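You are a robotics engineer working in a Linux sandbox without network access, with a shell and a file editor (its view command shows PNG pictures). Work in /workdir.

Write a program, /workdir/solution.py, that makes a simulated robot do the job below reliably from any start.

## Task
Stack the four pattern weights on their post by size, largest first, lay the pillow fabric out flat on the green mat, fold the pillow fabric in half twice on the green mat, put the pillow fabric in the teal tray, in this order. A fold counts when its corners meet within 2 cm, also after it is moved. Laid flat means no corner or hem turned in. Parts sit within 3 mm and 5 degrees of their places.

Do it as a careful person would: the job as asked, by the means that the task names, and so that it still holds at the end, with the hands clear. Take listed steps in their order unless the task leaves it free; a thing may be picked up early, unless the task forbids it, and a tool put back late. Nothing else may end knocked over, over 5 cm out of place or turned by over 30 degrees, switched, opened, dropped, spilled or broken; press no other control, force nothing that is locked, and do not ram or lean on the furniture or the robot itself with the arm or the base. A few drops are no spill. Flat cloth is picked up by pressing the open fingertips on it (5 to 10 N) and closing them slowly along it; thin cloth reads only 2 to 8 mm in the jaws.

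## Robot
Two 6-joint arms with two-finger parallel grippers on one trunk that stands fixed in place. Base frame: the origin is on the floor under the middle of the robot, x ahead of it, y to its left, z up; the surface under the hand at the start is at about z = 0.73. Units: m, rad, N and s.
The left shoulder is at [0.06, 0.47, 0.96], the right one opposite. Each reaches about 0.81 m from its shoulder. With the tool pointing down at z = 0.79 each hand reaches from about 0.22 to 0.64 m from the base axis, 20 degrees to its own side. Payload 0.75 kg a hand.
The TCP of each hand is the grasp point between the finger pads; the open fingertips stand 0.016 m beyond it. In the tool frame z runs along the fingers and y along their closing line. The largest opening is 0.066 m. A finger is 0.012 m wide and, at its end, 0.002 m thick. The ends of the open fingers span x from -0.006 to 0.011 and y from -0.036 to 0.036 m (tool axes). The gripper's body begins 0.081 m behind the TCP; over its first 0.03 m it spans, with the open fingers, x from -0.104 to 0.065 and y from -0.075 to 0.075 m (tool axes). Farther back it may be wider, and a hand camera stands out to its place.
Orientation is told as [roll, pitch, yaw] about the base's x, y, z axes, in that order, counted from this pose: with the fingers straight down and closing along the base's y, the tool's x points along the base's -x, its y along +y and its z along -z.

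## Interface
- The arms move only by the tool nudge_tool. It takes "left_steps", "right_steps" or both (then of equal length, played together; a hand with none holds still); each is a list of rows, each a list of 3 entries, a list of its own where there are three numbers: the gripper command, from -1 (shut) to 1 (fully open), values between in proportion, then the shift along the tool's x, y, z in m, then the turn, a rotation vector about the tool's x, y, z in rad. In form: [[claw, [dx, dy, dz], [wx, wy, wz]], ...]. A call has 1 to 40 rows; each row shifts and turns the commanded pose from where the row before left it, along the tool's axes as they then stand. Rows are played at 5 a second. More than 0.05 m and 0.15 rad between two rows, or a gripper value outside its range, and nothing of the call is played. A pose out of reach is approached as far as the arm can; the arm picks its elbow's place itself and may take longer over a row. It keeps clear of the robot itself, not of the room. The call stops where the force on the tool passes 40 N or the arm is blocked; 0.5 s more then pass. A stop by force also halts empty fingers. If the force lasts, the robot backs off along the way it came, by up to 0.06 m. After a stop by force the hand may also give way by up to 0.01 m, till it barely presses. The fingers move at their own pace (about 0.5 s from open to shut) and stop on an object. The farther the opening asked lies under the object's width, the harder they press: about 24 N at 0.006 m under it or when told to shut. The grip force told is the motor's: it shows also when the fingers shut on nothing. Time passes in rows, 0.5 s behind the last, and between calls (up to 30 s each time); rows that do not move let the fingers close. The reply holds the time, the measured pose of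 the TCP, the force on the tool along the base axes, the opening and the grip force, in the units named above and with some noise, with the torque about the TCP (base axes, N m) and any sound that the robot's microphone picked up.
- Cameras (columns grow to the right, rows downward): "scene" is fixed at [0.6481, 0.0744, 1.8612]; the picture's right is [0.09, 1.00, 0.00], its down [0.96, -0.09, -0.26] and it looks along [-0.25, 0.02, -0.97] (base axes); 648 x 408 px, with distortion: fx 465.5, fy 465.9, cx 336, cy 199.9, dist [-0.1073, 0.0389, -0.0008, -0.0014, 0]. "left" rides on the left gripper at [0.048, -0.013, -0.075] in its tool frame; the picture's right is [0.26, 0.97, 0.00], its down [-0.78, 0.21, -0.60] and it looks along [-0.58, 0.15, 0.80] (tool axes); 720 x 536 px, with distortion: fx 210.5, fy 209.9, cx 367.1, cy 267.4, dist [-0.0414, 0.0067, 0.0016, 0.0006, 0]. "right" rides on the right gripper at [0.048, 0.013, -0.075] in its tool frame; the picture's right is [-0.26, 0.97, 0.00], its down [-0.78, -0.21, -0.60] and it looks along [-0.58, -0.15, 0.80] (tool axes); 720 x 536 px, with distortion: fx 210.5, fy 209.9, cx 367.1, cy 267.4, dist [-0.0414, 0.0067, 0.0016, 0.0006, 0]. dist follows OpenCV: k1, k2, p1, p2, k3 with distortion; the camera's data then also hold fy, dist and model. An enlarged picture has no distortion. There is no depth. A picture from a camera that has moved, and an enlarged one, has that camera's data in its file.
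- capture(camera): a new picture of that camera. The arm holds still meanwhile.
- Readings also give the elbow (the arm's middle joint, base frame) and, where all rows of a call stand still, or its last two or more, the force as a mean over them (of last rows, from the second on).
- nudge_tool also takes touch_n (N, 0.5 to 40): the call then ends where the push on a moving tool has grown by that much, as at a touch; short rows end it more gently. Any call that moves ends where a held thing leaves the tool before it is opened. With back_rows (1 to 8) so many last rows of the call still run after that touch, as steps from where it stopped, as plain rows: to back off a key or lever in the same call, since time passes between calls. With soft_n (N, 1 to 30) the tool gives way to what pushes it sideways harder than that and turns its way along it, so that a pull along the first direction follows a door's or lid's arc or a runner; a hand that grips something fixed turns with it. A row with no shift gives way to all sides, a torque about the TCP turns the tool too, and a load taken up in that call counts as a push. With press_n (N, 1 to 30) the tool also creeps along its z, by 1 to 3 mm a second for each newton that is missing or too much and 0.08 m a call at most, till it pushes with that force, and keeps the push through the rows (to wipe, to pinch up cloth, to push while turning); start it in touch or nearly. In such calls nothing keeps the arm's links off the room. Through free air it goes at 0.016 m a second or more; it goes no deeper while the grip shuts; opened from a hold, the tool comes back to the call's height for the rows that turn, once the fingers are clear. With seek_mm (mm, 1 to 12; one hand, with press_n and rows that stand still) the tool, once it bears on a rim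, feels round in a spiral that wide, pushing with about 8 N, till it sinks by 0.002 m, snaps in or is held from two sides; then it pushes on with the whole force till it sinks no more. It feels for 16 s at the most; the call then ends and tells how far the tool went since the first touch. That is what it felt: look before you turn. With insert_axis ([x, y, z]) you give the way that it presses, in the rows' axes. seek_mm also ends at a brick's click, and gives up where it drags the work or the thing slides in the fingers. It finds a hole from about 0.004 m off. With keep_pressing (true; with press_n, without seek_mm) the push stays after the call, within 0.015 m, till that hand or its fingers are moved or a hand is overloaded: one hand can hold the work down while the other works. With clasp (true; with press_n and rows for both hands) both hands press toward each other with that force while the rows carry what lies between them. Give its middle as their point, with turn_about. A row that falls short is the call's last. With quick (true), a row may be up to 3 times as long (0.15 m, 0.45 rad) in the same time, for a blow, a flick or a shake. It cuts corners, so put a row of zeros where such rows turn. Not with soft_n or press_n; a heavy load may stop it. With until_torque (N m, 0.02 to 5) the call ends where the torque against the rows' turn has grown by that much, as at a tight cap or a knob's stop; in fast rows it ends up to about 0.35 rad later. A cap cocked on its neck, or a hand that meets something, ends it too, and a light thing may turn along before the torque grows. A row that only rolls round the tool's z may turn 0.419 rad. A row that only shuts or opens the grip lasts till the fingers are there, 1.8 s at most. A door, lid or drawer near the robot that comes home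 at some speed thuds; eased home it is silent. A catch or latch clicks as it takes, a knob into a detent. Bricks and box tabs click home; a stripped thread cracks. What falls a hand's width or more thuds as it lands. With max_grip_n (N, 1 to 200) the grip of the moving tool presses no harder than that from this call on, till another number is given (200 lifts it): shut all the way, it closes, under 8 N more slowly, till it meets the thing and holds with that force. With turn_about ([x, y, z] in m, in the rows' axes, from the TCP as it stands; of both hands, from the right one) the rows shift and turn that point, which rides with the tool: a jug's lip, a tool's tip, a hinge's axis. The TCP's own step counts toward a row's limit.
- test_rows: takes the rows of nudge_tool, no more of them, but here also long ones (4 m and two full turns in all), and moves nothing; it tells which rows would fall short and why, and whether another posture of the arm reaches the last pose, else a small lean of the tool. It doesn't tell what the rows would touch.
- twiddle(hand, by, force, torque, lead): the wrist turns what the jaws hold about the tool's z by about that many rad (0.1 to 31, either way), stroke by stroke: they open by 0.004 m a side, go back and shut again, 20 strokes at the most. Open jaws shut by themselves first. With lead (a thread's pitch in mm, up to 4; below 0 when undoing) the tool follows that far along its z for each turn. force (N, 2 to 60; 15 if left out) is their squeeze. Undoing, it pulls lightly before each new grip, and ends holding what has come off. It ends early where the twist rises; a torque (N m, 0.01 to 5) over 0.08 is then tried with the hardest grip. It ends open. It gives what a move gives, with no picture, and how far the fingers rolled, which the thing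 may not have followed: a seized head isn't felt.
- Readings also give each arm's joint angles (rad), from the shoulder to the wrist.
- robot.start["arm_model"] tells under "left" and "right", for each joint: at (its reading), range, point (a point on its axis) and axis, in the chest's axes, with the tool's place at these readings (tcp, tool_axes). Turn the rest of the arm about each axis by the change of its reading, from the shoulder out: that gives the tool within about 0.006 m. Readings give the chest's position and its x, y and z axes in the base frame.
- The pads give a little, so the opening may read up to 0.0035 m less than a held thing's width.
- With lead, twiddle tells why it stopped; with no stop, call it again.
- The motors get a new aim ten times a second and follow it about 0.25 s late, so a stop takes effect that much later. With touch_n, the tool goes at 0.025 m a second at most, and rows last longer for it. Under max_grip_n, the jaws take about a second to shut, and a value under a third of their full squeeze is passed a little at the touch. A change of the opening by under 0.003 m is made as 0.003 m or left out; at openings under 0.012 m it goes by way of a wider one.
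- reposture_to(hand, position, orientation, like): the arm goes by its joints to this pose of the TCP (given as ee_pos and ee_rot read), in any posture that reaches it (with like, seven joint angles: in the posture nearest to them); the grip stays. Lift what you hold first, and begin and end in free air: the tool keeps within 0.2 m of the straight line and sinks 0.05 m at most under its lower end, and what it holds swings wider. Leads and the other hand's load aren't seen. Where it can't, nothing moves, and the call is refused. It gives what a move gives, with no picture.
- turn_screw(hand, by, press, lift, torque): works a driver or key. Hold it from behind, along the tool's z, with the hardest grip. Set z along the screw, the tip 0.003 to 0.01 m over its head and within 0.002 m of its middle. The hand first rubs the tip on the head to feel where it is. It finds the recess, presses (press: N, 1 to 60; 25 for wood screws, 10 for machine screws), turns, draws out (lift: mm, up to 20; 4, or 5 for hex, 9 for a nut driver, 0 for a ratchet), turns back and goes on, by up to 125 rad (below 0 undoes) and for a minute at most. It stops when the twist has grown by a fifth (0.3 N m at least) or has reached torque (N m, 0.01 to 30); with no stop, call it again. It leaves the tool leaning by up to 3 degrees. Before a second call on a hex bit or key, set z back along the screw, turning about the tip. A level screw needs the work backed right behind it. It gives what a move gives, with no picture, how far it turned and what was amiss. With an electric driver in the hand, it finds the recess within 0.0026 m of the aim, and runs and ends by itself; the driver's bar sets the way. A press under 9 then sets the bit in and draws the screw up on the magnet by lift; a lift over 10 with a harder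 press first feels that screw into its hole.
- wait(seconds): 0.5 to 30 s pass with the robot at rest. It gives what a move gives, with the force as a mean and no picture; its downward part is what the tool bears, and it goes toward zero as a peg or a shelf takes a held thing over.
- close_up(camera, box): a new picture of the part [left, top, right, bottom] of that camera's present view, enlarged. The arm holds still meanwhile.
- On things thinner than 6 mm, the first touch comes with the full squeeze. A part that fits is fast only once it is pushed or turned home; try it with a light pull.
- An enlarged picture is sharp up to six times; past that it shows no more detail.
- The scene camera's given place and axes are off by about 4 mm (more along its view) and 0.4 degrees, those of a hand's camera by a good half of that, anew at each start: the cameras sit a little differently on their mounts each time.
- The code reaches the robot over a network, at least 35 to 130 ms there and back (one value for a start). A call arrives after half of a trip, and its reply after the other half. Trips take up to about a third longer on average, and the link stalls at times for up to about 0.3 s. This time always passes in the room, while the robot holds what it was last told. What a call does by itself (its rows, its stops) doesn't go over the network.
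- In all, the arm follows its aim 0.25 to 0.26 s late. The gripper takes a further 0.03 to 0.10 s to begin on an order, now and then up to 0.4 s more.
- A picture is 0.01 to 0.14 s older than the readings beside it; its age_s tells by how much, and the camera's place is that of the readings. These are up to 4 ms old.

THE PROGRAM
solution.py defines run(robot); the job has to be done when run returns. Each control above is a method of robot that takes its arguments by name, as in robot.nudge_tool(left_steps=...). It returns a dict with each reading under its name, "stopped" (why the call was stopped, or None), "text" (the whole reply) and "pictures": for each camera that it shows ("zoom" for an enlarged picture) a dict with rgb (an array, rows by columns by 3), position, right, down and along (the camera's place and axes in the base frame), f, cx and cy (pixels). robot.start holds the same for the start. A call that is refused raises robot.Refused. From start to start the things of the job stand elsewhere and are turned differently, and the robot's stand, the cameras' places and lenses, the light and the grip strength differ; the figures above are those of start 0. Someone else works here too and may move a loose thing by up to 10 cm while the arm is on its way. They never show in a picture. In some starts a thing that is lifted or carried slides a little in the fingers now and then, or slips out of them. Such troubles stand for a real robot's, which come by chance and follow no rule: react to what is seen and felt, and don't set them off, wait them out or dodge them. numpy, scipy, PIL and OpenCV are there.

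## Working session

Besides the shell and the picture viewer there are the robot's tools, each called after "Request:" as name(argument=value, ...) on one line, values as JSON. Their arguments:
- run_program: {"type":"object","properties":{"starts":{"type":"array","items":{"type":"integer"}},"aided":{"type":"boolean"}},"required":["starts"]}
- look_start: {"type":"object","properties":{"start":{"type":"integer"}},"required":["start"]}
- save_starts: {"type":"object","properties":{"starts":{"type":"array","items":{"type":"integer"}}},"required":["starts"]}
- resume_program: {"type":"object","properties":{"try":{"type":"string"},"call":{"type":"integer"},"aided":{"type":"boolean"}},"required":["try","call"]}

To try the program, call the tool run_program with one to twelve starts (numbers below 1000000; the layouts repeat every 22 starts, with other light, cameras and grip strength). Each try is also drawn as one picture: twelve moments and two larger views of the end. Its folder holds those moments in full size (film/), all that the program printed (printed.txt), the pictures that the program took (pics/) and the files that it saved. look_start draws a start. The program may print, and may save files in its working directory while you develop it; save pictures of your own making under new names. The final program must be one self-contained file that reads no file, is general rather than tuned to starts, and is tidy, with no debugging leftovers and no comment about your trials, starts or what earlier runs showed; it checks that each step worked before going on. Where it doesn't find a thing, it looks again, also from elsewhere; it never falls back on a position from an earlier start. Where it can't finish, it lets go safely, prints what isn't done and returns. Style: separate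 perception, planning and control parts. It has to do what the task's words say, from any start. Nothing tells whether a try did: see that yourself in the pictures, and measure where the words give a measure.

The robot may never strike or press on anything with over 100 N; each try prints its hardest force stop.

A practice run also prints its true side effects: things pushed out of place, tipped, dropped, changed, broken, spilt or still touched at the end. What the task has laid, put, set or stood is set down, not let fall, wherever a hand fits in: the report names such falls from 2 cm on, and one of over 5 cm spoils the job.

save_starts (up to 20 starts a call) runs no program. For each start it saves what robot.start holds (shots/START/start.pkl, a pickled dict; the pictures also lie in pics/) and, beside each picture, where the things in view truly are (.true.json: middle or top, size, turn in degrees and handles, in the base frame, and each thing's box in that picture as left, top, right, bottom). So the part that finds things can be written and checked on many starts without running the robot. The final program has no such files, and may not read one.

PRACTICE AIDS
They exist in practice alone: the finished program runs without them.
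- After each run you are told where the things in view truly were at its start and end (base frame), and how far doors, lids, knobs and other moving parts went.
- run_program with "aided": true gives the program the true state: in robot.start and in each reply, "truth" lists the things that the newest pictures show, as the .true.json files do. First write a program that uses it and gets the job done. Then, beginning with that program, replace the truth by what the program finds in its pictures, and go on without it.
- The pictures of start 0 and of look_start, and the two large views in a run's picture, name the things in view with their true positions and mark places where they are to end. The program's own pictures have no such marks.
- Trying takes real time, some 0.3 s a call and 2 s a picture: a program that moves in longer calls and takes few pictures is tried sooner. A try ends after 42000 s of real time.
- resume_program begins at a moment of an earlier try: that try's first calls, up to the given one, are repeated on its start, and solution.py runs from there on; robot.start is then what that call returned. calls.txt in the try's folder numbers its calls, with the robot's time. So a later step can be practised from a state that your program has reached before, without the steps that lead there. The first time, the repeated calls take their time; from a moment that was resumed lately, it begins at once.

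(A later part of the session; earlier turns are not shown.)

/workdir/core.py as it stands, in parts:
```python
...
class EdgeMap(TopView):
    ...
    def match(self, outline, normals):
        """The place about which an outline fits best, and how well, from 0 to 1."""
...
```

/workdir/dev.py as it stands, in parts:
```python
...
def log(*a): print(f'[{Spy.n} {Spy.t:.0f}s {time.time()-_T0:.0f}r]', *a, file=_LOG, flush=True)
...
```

```bash
cd /workdir; for p in "255 286 318" "260 649 677" "260 1033 1062" "260 1749 1781" "263 597 627"; do set -- $p; echo "== $p"; grep -vE "teal tray|basket|weight tray|post " runs/170_start$1/log.txt | cut -c1-230 | awk -v a=$2 -v b=$3 '{t=$2; sub("s","",t); if (t+0>=a && t+0<=b) print}' | grep -vE " err \[" ; done
```

```text
== 255 286 318
[240 286s 590r] cost 3.0814879110195774e-31 [0.4312 0.1472 0.731 ] [-0.  0. -1.]
[240 286s 590r] cost 3.0814879110195774e-31 [ 0.458  -0.2255  0.731 ] [ 0. -0. -1.]
[240 286s 590r] NOTE FLAT 286 -1.0
[240 286s 590r] NOTE P 
[240 286s 590r] cost 3.0814879110195774e-31 [0.4312 0.1472 0.731 ] [-0.  0. -1.]
[240 286s 590r] cost 3.0814879110195774e-31 [ 0.458  -0.2255  0.731 ] [ 0. -0. -1.]
[243 291s 594r] NOTE axis 0.84 0 -0.04
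[244 291s 595r] NOTE axis 0.75 2 -0.04
[246 301s 634r]    >> nudge_tool ['stopped in row 7 (right hand): the held thing left the tool; the commanded pose is now the measured one']
[246 301s 634r] STOP stopped in row 7 (right hand): the held thing left the tool; the commanded pose is now the measured one
[248 303s 646r] PINCHED left 0.0021
[249 303s 647r] PINCHED right 0.0021
[253 307s 666r] HANG
[253 307s 666r]    fabric [[0.583, -0.258, 0.756], [0.557, 0.175, 0.752], [0.562, 0.195, 0.768], [0.589, -0.241, 0.755]] open 0.1 top 0.907 {}
[262 317s 704r]    fabric [[0.48, -0.271, 0.731], [0.455, 0.164, 0.732], [0.437, 0.181, 0.731], [0.487, -0.254, 0.731]] open 0.52 top 0.746 {}
[262 317s 704r]    seen 0.0707 Rectangle(middle=array([ 0.39  , -0.0428]), size=array([0.1666, 0.4535]), yaw=np.float64(0.06492407237157846))
[262 317s 704r] NOTE FOLD[25,-435,-1][50,-435,0]
[262 317s 704r] NOTE size [12,18] 1.048
[262 317s 704r] NOTE ends [[0.94, 26.0, 11.0], [0.32, 8.0, 20.0]]
[262 317s 704r] NOTE MISHAP the fabric's corners do not meet
== 260 649 677
[477 649s 1579r] cost 3.0814879110195774e-31 [0.4582 0.1315 0.731 ] [ 0.  0. -1.]
[477 649s 1579r] cost 3.0814879110195774e-31 [ 0.4579 -0.2379  0.731 ] [-0. -0. -1.]
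[477 649s 1579r] NOTE FLAT 649 -1.0
[477 649s 1579r] NOTE P 
[477 649s 1579r] cost 3.0814879110195774e-31 [0.4582 0.1315 0.731 ] [ 0.  0. -1.]
[477 649s 1579r] cost 3.0814879110195774e-31 [ 0.4579 -0.2379  0.731 ] [-0. -0. -1.]
[480 654s 1582r] NOTE axis 0.77 1 -0.04
[481 654s 1583r] NOTE axis 0.85 -1 -0.04
[484 664s 1624r] PINCHED left 0.002
[485 664s 1625r] PINCHED right 0.002
[489 667s 1642r] HANG
[489 667s 1642r]    fabric [[0.579, 0.176, 0.763], [0.59, -0.249, 0.759], [0.557, -0.278, 0.773], [0.581, 0.153, 0.747]] open 0.14 top 0.904 {}
[496 676s 1675r]    fabric [[0.469, 0.175, 0.732], [0.479, -0.256, 0.731], [0.46, -0.279, 0.731], [0.455, 0.137, 0.731]] open 0.52 top 0.752 {}
[496 676s 1675r]    seen 0.0705 Rectangle(middle=array([ 0.405 , -0.0498]), size=array([0.1678, 0.4541]), yaw=np.float64(0.00793046876480859))
[496 676s 1675r] NOTE FOLD[-10,431,1][-5,416,0]
[496 676s 1675r] NOTE size [13,19] 1.046
[496 676s 1675r] NOTE ends [[0.42, 8.0, 15.0], [0.59, 8.0, 10.0]]
[496 676s 1675r] NOTE MISHAP the fabric's corners do not meet
== 260 1033 1062
[736 1033s 2608r] cost 3.0814879110195774e-31 [0.4721 0.1454 0.731 ] [ 0.  0. -1.]
[736 1033s 2608r] cost 3.0814879110195774e-31 [ 0.4682 -0.2295  0.731 ] [-0. -0. -1.]
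[736 1033s 2608r] NOTE FLAT 1033 1.0
[736 1033s 2608r] NOTE P 
[736 1033s 2608r] cost 3.0814879110195774e-31 [0.4721 0.1454 0.731 ] [ 0.  0. -1.]
[736 1033s 2608r] cost 3.0814879110195774e-31 [ 0.4682 -0.2295  0.731 ] [-0. -0. -1.]
[739 1038s 2612r] NOTE axis 0.82 0 0.04
[740 1038s 2613r] NOTE axis 0.84 0 0.04
[743 1050s 2658r] PINCHED left 0.0023
[744 1050s 2659r] PINCHED right 0.002
[748 1053s 2676r] HANG
[748 1053s 2676r]    fabric [[0.611, 0.177, 0.75], [0.588, -0.253, 0.751], [0.609, -0.275, 0.766], [0.613, 0.161, 0.751]] open 0.13 top 0.904 {}
[755 1061s 2707r]    fabric [[0.487, 0.182, 0.731], [0.486, -0.253, 0.735], [0.479, -0.265, 0.747], [0.494, 0.166, 0.732]] open 0.52 top 0.747 {}
[755 1061s 2707r]    seen 0.0703 Rectangle(middle=array([ 0.4183, -0.0402]), size=array([0.1684, 0.4478]), yaw=np.float64(-0.0074921379366654165))
[755 1061s 2707r] NOTE FOLD[1,435,-4][15,431,-15]
[755 1061s 2707r] NOTE size [13,13] 1.042
[755 1061s 2707r] NOTE ends [[0.79, 8.0, 20.0], [0.97, 25.0, 11.0]]
[755 1061s 2707r] NOTE MISHAP the fabric's corners do not meet
== 260 1749 1781
[1225 1749s 4325r]    fabric [[0.592, 0.194, 0.731], [0.635, -0.238, 0.731], [0.33, -0.266, 0.731], [0.289, 0.153, 0.74]] open 0.97 top 0.74 {}
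[1225 1749s 4325r]    seen 0.1328 Rectangle(middle=array([ 0.4592, -0.0401]), size=array([0.3201, 0.4363]), yaw=np.float64(0.12107460188086466))
[1225 1749s 4325r]    GAPS [434, 306, 421, 305, 529, 522]
[1225 1749s 4325r] NOTE oooo 10 19
[1225 1749s 4326r] cost 3.0814879110195774e-31 [0.4424 0.1438 0.731 ] [-0.  0. -1.]
[1225 1749s 4326r] cost 3.0814879110195774e-31 [ 0.4806 -0.2254  0.731 ] [ 0. -0. -1.]
[1225 1749s 4326r] NOTE FLAT 1749 -1.0
[1225 1749s 4326r] NOTE P 
[1225 1749s 4326r] cost 3.0814879110195774e-31 [0.4424 0.1438 0.731 ] [-0.  0. -1.]
[1225 1749s 4326r] cost 3.0814879110195774e-31 [ 0.4806 -0.2254  0.731 ] [ 0. -0. -1.]
[1228 1756s 4329r] NOTE axis 0.8 -1 -0.04
[1229 1756s 4330r] NOTE axis 0.82 -1 -0.04
[1232 1768s 4382r] PINCHED left 0.002
[1233 1768s 4383r] PINCHED right 0.0023
[1237 1772s 4401r] HANG
[1237 1772s 4401r]    fabric [[0.571, 0.21, 0.771], [0.612, -0.225, 0.757], [0.599, -0.244, 0.774], [0.553, 0.175, 0.771]] open 0.14 top 0.903 {}
[1244 1780s 4433r]    fabric [[0.443, 0.184, 0.731], [0.491, -0.247, 0.731], [0.462, -0.272, 0.735], [0.433, 0.147, 0.731]] open 0.51 top 0.751 {}
[1244 1780s 4433r]    seen 0.0682 Rectangle(middle=array([ 0.3982, -0.0476]), size=array([0.1663, 0.4559]), yaw=np.float64(0.0945484188697258))
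[1244 1780s 4433r] NOTE FOLD[-48,431,0][-29,419,-4]
[1244 1780s 4433r] NOTE size [11,21] 1.012
[1244 1780s 4433r] NOTE ends [[0.52, 14.0, 20.0], [0.96, 8.0, 10.0]]
[1244 1780s 4433r] NOTE MISHAP the fabric's corners do not meet
== 263 597 627
[437 597s 1605r] cost 3.0814879110195774e-31 [0.4414 0.2585 0.731 ] [-0.  0. -1.]
[437 597s 1605r] cost 3.0814879110195774e-31 [ 0.4808 -0.1126  0.731 ] [ 0. -0. -1.]
[437 597s 1605r] NOTE FLAT 597 -1.0
[437 597s 1605r] NOTE P 
[437 597s 1605r] cost 3.0814879110195774e-31 [0.4414 0.2585 0.731 ] [-0.  0. -1.]
[437 597s 1605r] cost 3.0814879110195774e-31 [ 0.4808 -0.1126  0.731 ] [ 0. -0. -1.]
[440 602s 1609r] NOTE axis 0.71 0 0.0
[441 602s 1609r] NOTE axis 0.75 -1 0.0
[444 614s 1659r] PINCHED left 0.002
[445 614s 1660r] PINCHED right 0.0021
[449 618s 1680r] HANG
[449 618s 1680r]    fabric [[0.643, -0.139, 0.769], [0.583, 0.291, 0.75], [0.601, 0.313, 0.757], [0.673, -0.113, 0.77]] open 0.17 top 0.904 {}
[456 626s 1715r]    fabric [[0.461, -0.169, 0.734], [0.459, 0.271, 0.731], [0.458, 0.289, 0.731], [0.504, -0.144, 0.731]] open 0.54 top 0.753 {}
[456 626s 1715r]    seen 0.0724 Rectangle(middle=array([0.4107, 0.0532]), size=array([0.1745, 0.458 ]), yaw=np.float64(0.09542326728781683))
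[456 626s 1715r] NOTE FOLD[2,-440,3][46,-433,0]
[456 626s 1715r] NOTE size [20,23] 1.074
[456 626s 1715r] NOTE ends [[0.49, 7.0, 20.0], [0.98, 9.0, 10.0]]
[456 626s 1715r] NOTE MISHAP the fabric's corners do not meet
```

```bash
cd /workdir; cat > tmp/hk.py <<'E'
import re,glob
tot=0
for f in sorted(glob.glob('runs/1[4-7]*/log.txt')):
    L=open(f).read().split('\n'); ts=[int(m.group(1)) for l in L for m in [re.match(r'\[\d+ (\d+)s',l)] if m]
    if not ts: continue
    tot+=max(ts)-min(ts)
    for i,l in enumerate(L):
        m=re.search(r'fabric \[\[.* top ([\d.]+)',l)
        if m and i+3<len(L) and ' seen ' in L[i+1]:
            nxt=' '.join(L[i+2:i+4])
            pts=eval(re.search(r'(\[\[.*\]\])',l).group(1))
            if re.search('NOTE relay|GAPS|NOTE FOLD',nxt) and not 'NOTE dis' in nxt and (float(m.group(1))>0.86 or min(p[0] for p in pts)<0.22 or min(p[2] for p in pts)<0.72):
                print(f.split('/')[1],l[:170])
    n=sum('not to be seen' in l for l in L)
    if n: print(f,'unseen',n)
print(tot)
E
python3 tmp/hk.py; cat src/50_rig.py; grep -n "def park" -A14 src/*.py
```

```text
155_start175 [239 360s 1027r]    fabric [[0.596, -0.073, 0.731], [0.418, 0.254, 0.731], [0.204, 0.234, 0.688], [0.296, -0.15, 0.731]] open 0.91 top 0.75 {}
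155_start181 [99 132s 334r]    fabric [[0.311, -0.218, 0.738], [0.209, 0.152, 0.689], [0.374, 0.253, 0.731], [0.599, -0.111, 0.731]] open 0.83 top 0.762 {}
170_start258 [985 1433s 4501r]    fabric [[0.177, -0.203, 0.823], [0.351, -0.092, 0.758], [0.139, -0.093, 0.66], [0.162, -0.249, 0.99]] open 0.25 top 1.014 {}
runs/170_start258/log.txt unseen 60
114438
# ========================================================================= control

class Rig:
    """The robot, moved by true fingertip poses and seen through calibrated cameras."""

    ROWS_A_SECOND = 5
    ROWS_A_CALL = 40
    # Friction leaves each joint about this far behind its command (rad), and weight this far beyond.
    LAG = np.array([0.003, 0.010, 0.008, 0.002, 0.003, 0.004])
    DROOP = np.array([0.0, 0.010, 0.008, 0.0, 0.0, 0.0])

    def __init__(self, robot):
        self.robot = robot
        self.reading = start = robot.start
        chest = Pose(np.array(start["chest position"]), np.array(start["chest axes"]).T)
        self.arms = {hand: ArmModel(start["arm_model"][hand], chest) for hand in HANDS}
        self.gains = {name: colour_gains(View(start["pictures"][name])) for name in ("scene", *HANDS)}
        self.cameras = {name: View(start["pictures"][name], gains) for name, gains in self.gains.items()}
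        self.scene = self.cameras["scene"]
        self.command = {hand: self.read_pose(hand) for hand in HANDS}
        self.aim = {hand: self.angles(hand) for hand in HANDS}
        self.lead = {hand: np.zeros(6) for hand in HANDS}
        self.jaws = {hand: FULL_OPENING for hand in HANDS}
        self.adrift = set(HANDS)
        for hand, arm in self.arms.items():
            tool, camera = self.read_pose(hand), self.cameras[hand].pose
            arm.mount = Pose((camera.point - tool.point) @ tool.axes - FINGERTIP, tool.axes.T @ camera.axes)

    # ---- readings

    def read_pose(self, hand):
        axes = Rotation.from_euler("xyz", self.reading[hand + "_ee_rot"]).as_matrix() @ TOOL_DOWN
        return Pose(np.array(self.reading[hand + "_ee_pos"]), axes)

    def angles(self, hand):
        """The joint angles, refined by the pose reading, which has more digits."""
        arm = self.arms[hand]
        told = np.array(self.reading[hand + "_joint angles"])[arm.JOINTS]
        refined, miss = arm.solve(self.read_pose(hand), told, arm.read_pose, ease=0.0, bent=False)
        return refined if miss < 3e-4 else told

    def tip(self, hand):
        return self.arms[hand].tip_pose(self.angles(hand))

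    def goal(self, hand):
        """The fingertip pose last asked for."""
        return self.arms[hand].tip_pose(self.aim[hand])

    def miss(self, hand):
        return np.clip(self.goal(hand).point - self.tip(hand).point, -0.006, 0.006)

    def opening(self, hand):
        return self.reading[hand + "_opening"]

    def holds(self, hand):
        return self.jaws[hand] < self.opening(hand) - 0.0012

    def push(self, hand):
        """How hard the hand bears down."""
        return self.reading[hand + "_wrist_force"][2]

    # ---- cameras

    def view(self, camera, around):
        """A camera's whole picture, or an enlarged one of the part around some points."""
        if around is None:
            picture = self.robot.capture(camera=camera)["pictures"][camera]
        else:
            picture = self.robot.close_up(camera=camera, box=self.cameras[camera].box_around(around))["pictures"]["zoom"]
        view = View(picture, self.gains[camera])
        view.pose = self.cameras[camera].pose
        return view

    def hand_view(self, hand, around=None):
        self.cameras[hand].pose = self.arms[hand].camera_pose(self.angles(hand))
        return self.view(hand, around)

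    def scene_view(self, around=None):
        return self.view("scene", around)

    # ---- motion

    def move(self, paths, speed=0.2, jaws=None, rest=0, **options):
        """Lead the fingertips of one or both hands through poses, in step; False if stopped on the way."""
        arms = [self.arms[hand] for hand in paths]
        rows = [np.array([self.aim[hand] for hand in paths])]
        for goals in zip(*([path] if isinstance(path, Pose) else path for path in paths.values())):
            rows.extend(plan_leg(arms, rows[-1], goals, speed / self.ROWS_A_SECOND))
        return self.follow(dict(zip(paths, np.swapaxes(rows[1:] + rows[-1:] * rest, 0, 1))), jaws, **options)

    def steer(self, hand, pose, speed=0.06):
        """Move to a pose, aiming past it by as much as the hand has missed its last goal."""
        return self.move({hand: Pose(pose.point + self.miss(hand), pose.axes)}, speed)

    def set_jaws(self, jaws, rows=1, rest=0, **options):
        """Open or shut the jaws, evenly over some rows, with the arms still."""
        return self.play({hand: [self.command[hand]] * (rows + rest) for hand in jaws}, jaws, rows, **options)

    def follow(self, tracks, jaws=None, **options):
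        """Play joint tracks, commanding each joint ahead of its aim by what friction holds it back."""
        for hand in sorted(self.adrift.intersection(tracks)):
            if self.goal(hand).point[2] > TABLE_Z + 0.025:
                self.anchor(hand, self.aim[hand])
        commands = {hand: [] for hand in tracks}
        for hand, track in tracks.items():
            for angles in track:
                self.lead[hand] = np.clip(self.lead[hand] + 3 * (angles - self.aim[hand]), -self.LAG, self.LAG)
                self.aim[hand] = angles
                commands[hand].append(self.arms[hand].read_pose(angles + self.lead[hand] - self.DROOP))
        return self.play(commands, jaws or {}, **options)

    def swing(self, hand, pose):
        """Go to a pose in free air by the joints: rows cannot lead the wrist through its straight posture."""
        if not self.anchor(hand, self.arms[hand].solve(pose, self.aim[hand] * [1, 1, 1, 0, 1, 0], bent=False)[0]):
            raise Mishap("an arm cannot take its posture")

    def anchor(self, hand, angles):
        """Set an arm's command outright. Rows are relative to it, and it is unknown at first and after a stop."""
        pose = self.arms[hand].read_pose(angles - self.DROOP)
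        orientation = Rotation.from_matrix(pose.axes @ TOOL_DOWN).as_euler("xyz")
        try:
            self.reading = self.robot.reposture_to(hand=hand, position=pose.point.tolist(),
                                                   orientation=orientation.tolist(),
                                                   like=np.insert(angles, 2, 0.0).tolist())
        except self.robot.Refused:
            log('NOTE REFUSED', traceback.format_exc()[-200:].strip().splitlines()[-1])  #dev
            return False
        self.command[hand], self.aim[hand] = pose, angles
        self.adrift.discard(hand)
        return True

    def play(self, commands, jaws, jaw_rows=None, **options):
        """Go through commanded TCP poses; False if stopped by force or by the end of the reach.

        Soft things that settle in the jaws also end a call, so the rest is then played on."""
        total = len(next(iter(commands.values())))
        widths = {hand: np.interp(np.arange(total) + 1, [0, jaw_rows or total],
                                  [self.jaws[hand], jaws.get(hand, self.jaws[hand])]) for hand in commands}
        self.jaws.update(jaws)
        done = 0
        while done < total:
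            rows, origins = self.rows_for(commands, widths, done)
            self.reading = self.robot.nudge_tool(**rows, **options)
            if not self.reading["stopped"] and "out of reach" not in self.reading["text"]:
                done = origins[-1] + 1
                continue
            log('STOP', self.reading["stopped"])  #dev
            self.adrift.update(HANDS)
            settled = re.search(r"row (\d+).*left the tool", self.reading["text"])
            for hand in commands if settled else HANDS:
                self.command[hand] = self.arms[hand].read_pose(self.angles(hand) - self.DROOP)
            if not settled:
                for hand in HANDS:
                    self.aim[hand], self.lead[hand] = self.angles(hand), np.zeros(6)
                return False
            done = origins[min(int(settled[1]), len(origins)) - 1]
        return True

    def rows_for(self, commands, widths, first):
        """The rows of one call, from a given pose on, and the pose that each row leads toward."""
        rows, origins = {hand + "_steps": [] for hand in commands}, []
        for index in range(first, len(next(iter(commands.values())))):
            legs = {hand: (self.command[hand], poses[index]) for hand, poses in commands.items()}
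            parts = 1 + int(max(max(length(end.point - begin.point) / 0.0495,
                                    length(turn_vector(begin.axes.T @ end.axes)) / 0.149)
                                for begin, end in legs.values()))
            if len(origins) + parts > self.ROWS_A_CALL:
                break
            origins += [index] * parts
            for (hand, leg), part in product(legs.items(), range(1, parts + 1)):
                last, pose = self.command[hand], blend(*leg, part / parts)
                rows[hand + "_steps"].append([float(np.clip(2 * widths[hand][index] / FULL_OPENING - 1, -1, 1)),
                                              ((pose.point - last.point) @ last.axes).round(7).tolist(),
                                              turn_vector(last.axes.T @ pose.axes).round(7).tolist()])
                self.command[hand] = pose
        return rows, origins


src/60_calib.py:3:def park(rig, hands=HANDS):
src/60_calib.py-4-    """Take the hands up and to the sides, out of the scene camera's view of the table."""
src/60_calib.py-5-    for _ in range(3):
src/60_calib.py-6-        paths = {}
src/60_calib.py-7-        for hand in hands:
src/60_calib.py-8-            arm, now = rig.arms[hand], rig.goal(hand)
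src/60_calib.py-9-            facing = heading(-SIDE[hand] * 1.2)
src/60_calib.py-10-            end = Pose(above(arm.shoulder[:2] + 0.27 * facing, 0.27), hand_axes(facing))
src/60_calib.py-11-            halfway = blend(now, end, 0.3)
src/60_calib.py-12-            if rig.aim[hand][4] < 0 or abs(rig.aim[hand][3]) > 1.7:  # the wrist is bent back or turned over
src/60_calib.py-13-                rig.move({hand: Pose(np.maximum(now.point, above(now.point, 0.16)), now.axes)})
src/60_calib.py-14-                rig.swing(hand, end)
src/60_calib.py-15-                halfway = end
src/60_calib.py-16-            paths[hand] = [Pose(np.r_[halfway.point[:2], max(halfway.point[2], TABLE_Z + 0.18)], halfway.axes), end]
src/60_calib.py-17-        if rig.move(paths, speed=0.23):
```

```bash
cd /workdir; cat src/20_fabric_view.py
```

```text
def orange_coloured(rgb):
    hue, saturation, _ = hue_saturation_value(rgb)
    glaring = (rgb[..., 0] > 225) & (rgb[..., 1] < 0.8 * rgb[..., 0])  # the red is cut off, so the colour pales
    return (hue > 5) & (hue < 28) & (saturation > 0.4) & (tint(rgb) > 0.13) | glaring & (saturation > 0.3)


def print_of(rgb):
    """The print's figure: high on its lavender leaves, low on its orange ground."""
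    light = np.log(np.float32(rgb) + 12)
    return cv2.GaussianBlur(light[..., 2] - light[..., 0], (0, 0), 1.5)


def best_match(picture, pattern):
    """How well a pattern fits into a picture at best, and at which row and column."""
    _, score, _, (column, row) = cv2.minMaxLoc(cv2.matchTemplate(picture, pattern, cv2.TM_CCOEFF_NORMED))
    return score, row, column


def millimetres(grid):
    """A grid that is told in millimetres, as a two-way array of places."""
    return 0.001 * np.moveaxis(grid, 0, -1)


def printed(top):
    """Where a map shows the orange and lavender print."""
    _, saturation, value = hue_saturation_value(top.rgb)
    tints, orange = tint(top.rgb), orange_coloured(top.rgb)
    if top.area(orange) < 2e-4:
        return np.zeros_like(orange)
    bright = value > 0.4 * np.median(value[orange])
    mask = (tints > np.median(tints[orange]) - 0.27) & (bright | (saturation > 0.35))
    mask &= cv2.dilate(np.uint8(orange & bright), top.disc(0.036)) > 0
    return top.opened(top.closed(mask, 0.003), 0.003)


def fabric_patches(top):
    """The parts of a map that show the print, largest first."""
    return top.patches(printed(top), 4e-4)


def mirror_line(view, place, across):
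    """How far the fabric's middle line passes from a place, in a direction across it; None if it does not show.

    The print is mirrored about that line."""
    top = TopView(view, place, 0.09, 0.001, 0.002)
    figure, shown = print_of(top.rgb), cv2.erode(np.uint8(printed(top)), top.disc(0.004))
    layers, matches = np.dstack([figure, shown]), []
    for slant in np.linspace(-0.16, 0.16, 9):
        axes = heading(bearing(across) + slant + np.array([0, np.pi / 2]))
        strip = top.sample(place[:2] + millimetres(np.mgrid[-60:61, -50:51:2]) @ axes, layers)
        for offset in range(-25, 26):
            ahead, behind = strip[63 + offset:96 + offset], strip[25 + offset:58 + offset][::-1]
            both = ahead[..., 1] * behind[..., 1] > 0.99
            if both.sum() > 250:
                matches.append((np.corrcoef(ahead[both, 0], behind[both, 0])[0, 1], offset, slant))
    score, offset, slant = max(matches, default=(0, 0, 0))
    log('NOTE axis', round(score, 2), offset, round(slant, 2))  #dev
    return 0.001 * offset if score > 0.6 else None


Tip = namedtuple("Tip", "place inward angle")


def hem_corners(right, left, way):
    """The corners at the ends of a far (1) or a near (-1) hem, by the hand on their side."""
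    across = unit(left - right)
    return {hand: Tip(place, unit(way * leftward(across) - SIDE[hand] * across), np.pi / 2)
            for hand, place in (("right", right), ("left", left))}


class Silhouette:
    """The fabric's outline on the table."""

    SPACING = 0.002
    HEMS = {-1: (0, 3), 1: (1, 2)}  # the near and the far one, as lines from a right corner to a left one
    DIAGONALS = ((0, 2), (1, 3))
    OPEN_CORNER = 0.026  # the most bluntness that an open corner shows

    def __init__(self, top, patch):
        self.top = top
        self.area = top.area(patch)
        self.middle = top.places[patch].mean(0)
        rim = ndimage.gaussian_filter1d(top.outline(patch), 1.5, axis=0, mode="wrap")
        run = np.r_[0, np.cumsum(length(np.diff(rim, axis=0)))]
        self.rim = np.stack([np.interp(np.arange(0, run[-1], self.SPACING), run, part) for part in rim.T], -1)
        self.box = Rectangle.around(self.rim)

    def depth(self, place):
        """How far a place lies inside the outline; negative outside."""
        return cv2.pointPolygonTest(np.float32(self.rim), (float(place[0]), float(place[1])), True)

    def stretch(self, place, distance):
        """The rim from a place on for some way: anticlockwise, or back if the distance is negative."""
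        steps = np.arange(int(abs(distance) / self.SPACING) + 1) * int(np.sign(distance))
        return self.rim[(np.argmin(length(self.rim - place)) + steps) % len(self.rim)]

    def tip_at(self, place):
        ahead, behind = (unit(self.stretch(place, way)[-1] - place) for way in (0.045, -0.045))
        angle = (bearing(behind) - bearing(ahead)) % (2 * np.pi)
        return Tip(place, heading(bearing(ahead) + angle / 2), angle)

    def tip_toward(self, direction):
        return self.tip_at(self.rim[np.argmax(self.rim @ direction)])

    def tips(self):
        """The outline's pointed places, anticlockwise."""
        angles = np.array([self.tip_at(place).angle for place in self.rim])
        sharpest = angles == ndimage.minimum_filter1d(angles, 31, mode="wrap")
        return [self.tip_at(place) for place in self.rim[sharpest & (angles < 2.3)]]

    def corners(self):
        """The four outermost tips: near right, far right, far left, near left."""
        return [self.tip_toward(outward) for outward in self.box.diagonals]

    def nearest(self, place):
        return self.rim[np.argmin(length(self.rim - place[:2]))]

    def rim_toward(self, direction):
        """Where a line from the middle leaves the outline."""
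        return self.rim[np.argmax(unit(self.rim - self.middle) @ direction)]

    def hem(self, way):
        """The corners of the far (1) or the near (-1) hem, by the hand on their side."""
        return hem_corners(*(self.corners()[index].place for index in self.HEMS[way]), way)

    def bluntness(self, place, outward):
        """How broad a corner's very end is: a corner that is turned in or under ends in a straight edge."""
        end = self.rim[length(self.rim - place) < 0.05] - place
        ways = heading(bearing(outward) + np.linspace(-0.2, 0.2, 5))
        return max(np.ptp(end[end @ way > (end @ way).max() - 0.003] @ leftward(way)) for way in ways)

    def hems_meeting(self, index):
        """Where the hems that run into a corner would meet, and the ways from there along the long and the short one."""
        hems = [self.stretch(self.corners()[index].place, way * (-1) ** index)[12:] for way in (-0.07, 0.07)]
        axes = np.array([unit(hem[-1] - hem[0]) for hem in hems])
        normals = leftward(axes.T).T
        return np.linalg.lstsq(normals, np.sum(normals * np.mean(hems, axis=1), axis=1), rcond=None)[0], axes

    def corner_print(self, index):
        """The print in a corner by the millimetre; rows run along the long hem."""
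        meeting, axes = self.hems_meeting(index)
        return print_of(self.top.sample(meeting + millimetres(np.mgrid[:125, :54]) @ axes))

    def corner_figure(self):
        """The print that all four corners show."""
        return np.median([self.corner_print(index) for index in range(4)], axis=0)

    def open_corners(self):
        """Which corners lie open. The print is mirrored, so an open corner shows the same figure as another."""
        prints = [self.corner_print(index)[4:50, 4:50] for index in range(4)]
        likeness = [max(best_match(other, own[3:-3, 3:-3])[0] for other in prints if other is not own) for own in prints]
        bluntness = [self.bluntness(corner.place, outward) for corner, outward in zip(self.corners(), self.box.diagonals)]
        return (np.array(likeness) > 0.55) & (np.array(bluntness) < self.OPEN_CORNER)

    def shortfall(self, line):
        """By how much two corners lie nearer to each other than on the flat fabric."""
        flat, corners = Rectangle(self.middle, FABRIC_SIZE, 0.0).corners, self.corners()
        return length(flat[line[0]] - flat[line[1]]) - length(corners[line[0]].place - corners[line[1]].place)

    def worst_shortfall(self):
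        return max(self.shortfall((index - 1, index)) for index in range(4))

    def disorder(self, way):
        """Zero for a far (1) or near (-1) hem that lies at full length with open corners, and more the worse it lies."""
        line = self.HEMS[way]
        return 0.03 * np.sum(~self.open_corners()[list(line)]) + max(self.shortfall(line) - 0.02, 0)

    def deepest_dent(self):
        """How far the rim falls back behind the straight lines from corner to corner."""
        places = np.array([corner.place for corner in self.corners()])
        return max(-self.depth(place) for place in np.linspace(places, np.roll(places, 1, axis=0), 30).reshape(-1, 2))

    def is_spread(self):
        return self.area > 0.09 and min(map(self.shortfall, self.HEMS.values())) < 0.075

    def is_roughly_flat(self):
        return self.is_spread() and self.worst_shortfall() < 0.04 and self.open_corners().sum() >= 2

    def is_folded(self):
        return not self.is_spread() and self.area > 0.82 * self.box.size.prod()

    def is_flat(self):
        """The near hem has to be the straightest, as the first fold will hide it."""
        return (self.area > 0.972 * FABRIC_SIZE.prod() and self.open_corners().all() and self.deepest_dent() < 0.017
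                and self.worst_shortfall() < 0.02 and self.shortfall(self.HEMS[-1]) < 0.014)


def tip_near(view, tip, spread=0.022):
    """A tip of the fabric as a closer picture shows it; as it was, if it is not to be seen."""
    top = TopView(view, tip.place, 0.13, 0.001, 0.002)
    for patch in fabric_patches(top)[:1]:
        rim = Silhouette(top, patch).rim
        near = rim[length(rim - tip.place) < spread]
        if len(near):
            return tip._replace(place=near[np.argmin(near @ tip.inward)])
    return tip


def corner_rise(view, scene, seen, index):
    """How high a corner stands: by how far its tip shifts against the print behind it, from the scene camera's
    picture to a slanting one."""
    corner = seen.corners()[index]
    inner = corner.place + 0.065 * corner.inward
    pattern = print_of(seen.top.sample(inner + millimetres(np.mgrid[-25:26, -25:26])))
    score, *cell = best_match(print_of(view.sample(above(inner + millimetres(np.mgrid[-45:46, -45:46]), 0.002))), pattern)
    expected = corner._replace(place=corner.place + 0.001 * (np.array(cell) - 20))
    slant = np.subtract(*((corner.place - point[:2]) / (point[2] - TABLE_Z) for point in (view.pose.point, scene.pose.point)))
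    return (tip_near(view, expected, 0.03).place - expected.place) @ slant / (slant @ slant) if score > 0.5 else 0.0


def lower_layers_end(strip, figure):
    """On which side and how far the lower layer stands out at the end of a strip that lies with its hems on the far
    side; None if the upper layer's corners are not at the strip's."""
    right, left = (best_match(strip.corner_print(index)[:74], figure[8:56, 10:44]) for index in strip.HEMS[1])
    log('NOTE ends', np.round([right, left], 2).tolist())  #dev
    if min(right[0], left[0]) < 0.8:
        return None
    return "right" if right[1] > left[1] else "left", 0.001 * abs(right[1] - left[1])


# Where the four corners of a packet lie, and the ways from there along its long and its short hems.
LooseCorner = namedtuple("LooseCorner", "place axes")


def loose_corner(packet, side):
    """The loose corner of a packet that lies with its closed end to the left, and was folded open on a given side."""
    axes = np.array([packet.box.axes[:, 1], -SIDE[side] * packet.box.axes[:, 0]])
    return LooseCorner(packet.tip_toward(-axes.sum(0)).place, axes)


def outermost_corners(rim, corner):
    """The corners that stand out at a packet's loose corner, from the one farthest along to the one farthest across."""
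    rim = rim[length(rim - corner.place) < 0.035]
    return rim[np.argmin(rim @ corner.axes.T @ [[1, 1, 0.35], [0.35, 1, 1]], axis=0)]


def corners_in(view, corner, floor):
    """The outermost corners as a close picture shows them; None if it does not."""
    top = TopView(view, corner.place, 0.06, 0.0005, floor + 0.003)
    for patch in fabric_patches(top)[:1]:
        return above(outermost_corners(top.outline(patch), corner), floor + 0.001)
    return None


def print_place(view, corner, figure, first, last):
    """Find the rows of a flat corner's figure between two distances from its short hem on a packet. Tells how well
    they fit, how many millimetres along and across the loose corner they put their own, and how they are turned."""
    def fit(yaw):
        places = corner.place + millimetres(np.mgrid[first - 20:last + 34, -16:84]) @ corner.axes @ turn(yaw * UP)[:2, :2]
        score, along, across = best_match(print_of(view.sample(above(places, 0.008))), figure[first:last, 4:])
        return score, along - 20, across - 20, yaw

    return max(map(fit, np.linspace(-0.2, 0.2, 9)))


def uppermost_corner(views, corner, figure):
    """The corner of a packet's uppermost layer, found by laying the print of a flat corner on it; None if it does not show."""
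    def surface(along, across, yaw, height, sag, curl, flap, arch):
        """The points of a corner, by the millimetre, that sags and then curls up toward its short hem, most at its tip.
        Its long hem arches just behind that."""
        rows, columns = grid = np.mgrid[:60, :36]
        slopes = (np.interp(rows, [19, 25, 41, 47], [curl, sag, sag, 0.0])
                  + flap * np.interp(rows, [19, 25], [1, 0]) * np.interp(columns, [0, 24], [1, 0]),
                  arch * np.interp(rows, [0, 22, 44], [0, 1, 0]) * np.interp(columns, [19, 25], [1, 0]))
        losses, rises = np.swapaxes([np.flip(np.cumsum(np.flip([1 - np.cos(slope), np.sin(slope)], axis), axis), axis)
                                     for axis, slope in enumerate(slopes, 1)], 0, 1)
        places = (millimetres(grid + losses) + 0.001 * np.array([along, across])) @ corner.axes @ turn(yaw * UP)[:2, :2]
        return above(corner.place + places) + 0.001 * (height + rises.sum(0)[..., None]) * UP

    def misfit(shape):
        shown = [print_of(view.sample(surface(*shape))) for view in views]
        return -np.mean([np.corrcoef(seen[part].ravel(), figure[part].ravel())[0, 1]
                         for seen, part in product(shown, (np.s_[2:16, 2:18], np.s_[2:25, 2:36], np.s_[2:60, 2:36]))])

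    def fit(curls):
        first = np.array(min((flat + rest + (0, 0) for rest in product((4, 8, 12, 16), (-0.4, -0.1, 0.2, 0.5), curls)), key=misfit))
        simplex = np.vstack([first, first + np.diag([1.5, 1.5, 0.04, 2, 0.15, 0.15, 0.2, 0.2])])
        return minimize(misfit, first, method="Nelder-Mead", options=dict(initial_simplex=simplex, xatol=0.01))

    nearer, farther = (print_place(views[0], corner, figure, first, first + 40)[0] for first in (45, 85))
    log('NOTE ruck', round(nearer, 2), round(farther, 2))  #dev
    if nearer < 0.7 or farther < 0.56:  # the layer is rucked or turned back, and the next one shows in its place
        return None
    flat = print_place(views[0], corner, figure, 26, 76)[1:]
    best = min(fit(np.arange(-1, 0, 0.25)), fit(np.arange(0, 1.3, 0.25)), key=lambda result: result.fun)
    log('NOTE fit', round(-best.fun, 2), best.x[3:].round(1))  #dev
    return surface(*best.x)[0, 0] if best.fun < -0.76 else None


def fabric_extent(view):
    """A rectangle around the fabric, wherever it is on the table; None if it is not to be seen."""
    top = TopView(view, WORK_AREA.middle, 0.75, 0.002, 0.02)
    patches = [patch for patch in fabric_patches(top)
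               if top.area(patch) > 0.004 and WORK_AREA.depth(top.places[patch].mean(0)) > 0]
    return Rectangle.around(top.outline(patches[0])) if patches else None


# The lowest point of hanging fabric, and the bearing along which the fabric lies flat just above it.
HangingTip = namedtuple("HangingTip", "point plane")


def hanging_tip(views, region, heights):
    """The lowest tip of fabric that hangs over a region, between two heights, as all the pictures
    allow it; None if none hangs there."""
    step = 0.003
    local = np.array(list(product(*(np.arange(-half, half + step / 2, step) for half in region.size / 2))))
    points = np.array([above(region.place(local), height) for height in np.arange(*heights, step)])
    masks = [cv2.erode(cv2.dilate(255 * np.uint8(orange_coloured(view.rgb)), np.ones((13, 13))), np.ones((9, 9)))
             for view in views]
    filled = np.all([view.sample(points, mask) > 127 for view, mask in zip(views, masks)], axis=0)
    levels = np.nonzero(filled.any(1))[0]
    levels = max(np.split(levels, 1 + np.nonzero(np.diff(levels) * step > 0.025)[0]), key=len)
    if len(levels) * step < 0.015:
        return None
    lowest, body = points[levels[0]][filled[levels[0]]][0], points[filled]
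    end = body[(length(body - lowest) < 0.05) & (body[:, 2] < lowest[2] + 0.023), :2]
    middle = body[length(body - lowest) < 0.025, :2].mean(0)
    sights = np.array([bearing(middle - view.pose.point[:2]) for view in views])
    widths = np.ptp(end @ leftward(heading(sights).T), axis=0)
    planes = np.linspace(0, np.pi, 36, endpoint=False)
    misfit = length(0.004 + 0.044 * np.abs(np.sin(planes[:, None] - sights)) - widths)
    return HangingTip(np.r_[middle, lowest[2]], planes[np.argmin(misfit)])
```

```bash
cd /workdir; cat > tmp/lr.py <<'E'
import re,glob,collections
T=0;S=0;C=collections.Counter();C1=collections.Counter()
for f in sorted(glob.glob('runs/1[5-7]*/log.txt')):
    L=open(f).read().split('\n'); ev=[]
    for l in L:
        m=re.match(r'\[\d+ (\d+)s \d+r\] NOTE (FLAT|MISHAP|DONE|FAILED)(.*)',l)
        if m: ev.append((int(m.group(1)),m.group(2),m.group(3).strip()))
    ts=[int(m.group(1)) for l in L for m in [re.match(r'\[\d+ (\d+)s',l)] if m]
    if not ts or min(ts)>20: continue
    fl=[i for i,e in enumerate(ev) if e[1]=='FLAT']
    if not fl or fl[0]+1>=len(ev): continue
    s=''
    for k,i in enumerate(fl):
        if i+1<len(ev):
            e=ev[i+1]; dt=e[0]-ev[i][0]
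            key='OK' if e[1]=='DONE' else 'F1' if dt<50 else e[2][-22:]
            (C if k else C1)[key]+=1
            s+=f' {ev[i][0]}+{dt}:{key[-9:]}'
    first=ev[fl[0]+1]
    if first[1]=='MISHAP':
        T+=max(ts)-first[0]; S+=any(e[1]=='DONE' for e in ev)
    if max(ts)>900: print(f.split('/')[1],s,max(ts))
print(T,S);print(C1);print(C)
E
python3 tmp/lr.py
```

```text
151_start57  166+109:ll layers 575+26:F1 1483
151_start58  250+173:n its way 705+97:other one 1168+136:ach other 1456
151_start59  207+175:n its way 802+105:other one 1500
151_start60  162+156:ach other 748+111:ll layers 1459
151_start61  202+98:other one 639+125:ll layers 1471
151_start62  184+132:ach other 769+211:n its way 1534
151_start64  338+160:ach other 752+98:other one 1499
151_start65  1090+95:other one 1470+95:other one 1569
151_start66  1060+100:other one 1473
151_start67  281+184:n its way 1553
151_start68  153+170:n its way 1483
154_start168  251+125:ach other 667+120:ach other 1844
154_start171  1597+200: not meet 1812
154_start174  253+291: the tray 714+204: not meet 1818
154_start92  256+248: the tray 686+196: not meet 1259+237:OK 1496
154_start93  531+218: not meet 1859+97:other one 1959
154_start96  337+440: the tray 1284+201: not meet 1864
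154_start98  269+109:ll layers 558+30:F1 1174+128:ach other 1848
154_start99  286+247: the tray 1872
164_start220  212+149:ach other 1057
164_start221  206+192: not meet 643+297: the tray 1029
164_start222  166+28:F1 658+207: not meet 1085
164_start223  931+588:ll layers 1522
164_start224  211+823:time 1034
164_start225  186+453: the tray 1073+124:ach other 1200
164_start227  483+196: the tray 1121+121:ach other 1246
164_start228  166+743: long hem 1062
164_start229  268+232: the tray 785+25:F1 1149+105:other one 1256
164_start230  327+123:ll layers 1017
169_start241  827+163: not meet 994
170_start252  566+358: not meet 1464+323: the tray 1791
170_start255  286+31:F1 1752
170_start260  249+247: not meet 649+27:F1 1033+28:F1 1749+31:F1 1782
170_start261  744+225:OK 969
170_start262  291+241: the tray 731+422:ay's wall 1803
170_start263  597+29:F1 1139+309: not meet 1806
36244 1
Counter({'OK': 17, 'lie open on each other': 17, 'ave parted in the tray': 15, "'s corners do not meet": 13, 'ean hold of all layers': 7, 'F1': 6, 'n beyond the other one': 5, 'was stopped on its way': 4, 'time': 1, 'bric shows no long hem': 1})
Counter({'F1': 6, 'n beyond the other one': 6, 'lie open on each other': 6, "'s corners do not meet": 6, 'ean hold of all layers': 2, 'was stopped on its way': 2, 'ave parted in the tray': 2, 'OK': 1, "s over the tray's wall": 1})
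```

```bash
cd /workdir; cat > tmp/ff.py <<'E'
import re,glob,collections
R=collections.defaultdict(list)
for f in sorted(glob.glob('runs/1[5-7]*/log.txt')):
    L=open(f).read().split('\n'); ev=[]
    for l in L:
        m=re.match(r'\[\d+ (\d+)s \d+r\] NOTE (FLAT|MISHAP|DONE|FAILED|relay)(.*)',l)
        if m: ev.append((int(m.group(1)),m.group(2),m.group(3).strip()))
    ts=[int(m.group(1)) for l in L for m in [re.match(r'\[\d+ (\d+)s',l)] if m]
    if not ts or min(ts)>20 or not ev: continue
    t0=ev[0][0]
    ev=[e for e in ev if e[1]!='relay']
    fl=[i for i,e in enumerate(ev) if e[1]=='FLAT']
    if fl:
        i=fl[0]; o='?'
        if i+1<len(ev):
            e=ev[i+1]; o='OK' if e[1]=='DONE' else 'F1' if e[0]-ev[i][0]<50 else e[2].split()[-1]
        R[f[5:8]].append(f'{ev[i][0]-t0}:{o}')
    else: R[f[5:8]].append(f'>{max(ts)-t0}')
for k,v in R.items(): print(k,*v)
E
python3 tmp/ff.py; python3 tmp/tr.py 2>&1 | tail -30 | cut -c1-220
```

```text
150 67:tray 0:one 59:OK 75:F1 82:OK 70:meet 0:tray 63:other 77:tray 0:meet 64:OK
151 0:layers 69:way 63:way 0:other 0:one 0:other 0:other 192:other 674:one 902:one 78:way 0:way
152 220:tray 0:other 117:layers >333 >0 >328 0:OK >0 0:one 78:tray 0:OK 65:meet
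154 >1441 0:other 1172:meet 0:tray 0:OK 0:tray 0:meet 0:OK 0:OK 71:tray 0:layers 0:tray
155 >0 90:F1 >69 0:other >209 0:other 216:? >198 75:other 63:? 0:? 69:meet
156 66:other 61:meet >273 0:OK 144:OK 94:tray >16 0:OK 135:meet 66:other 44:meet 0:OK
164 0:other 63:meet 0:F1 753:layers 0:time 0:tray 266:OK 0:tray 0:hem 0:tray 104:layers >617
169 81:other 474:meet 287:layers 83:other 80:OK >358 0:layers 0:F1 312:tray >717 79:other 258:other
170 388:meet >1540 >0 140:F1 333:OK 281:OK >1477 >1596 118:meet 603:OK 132:tray 459:F1
```

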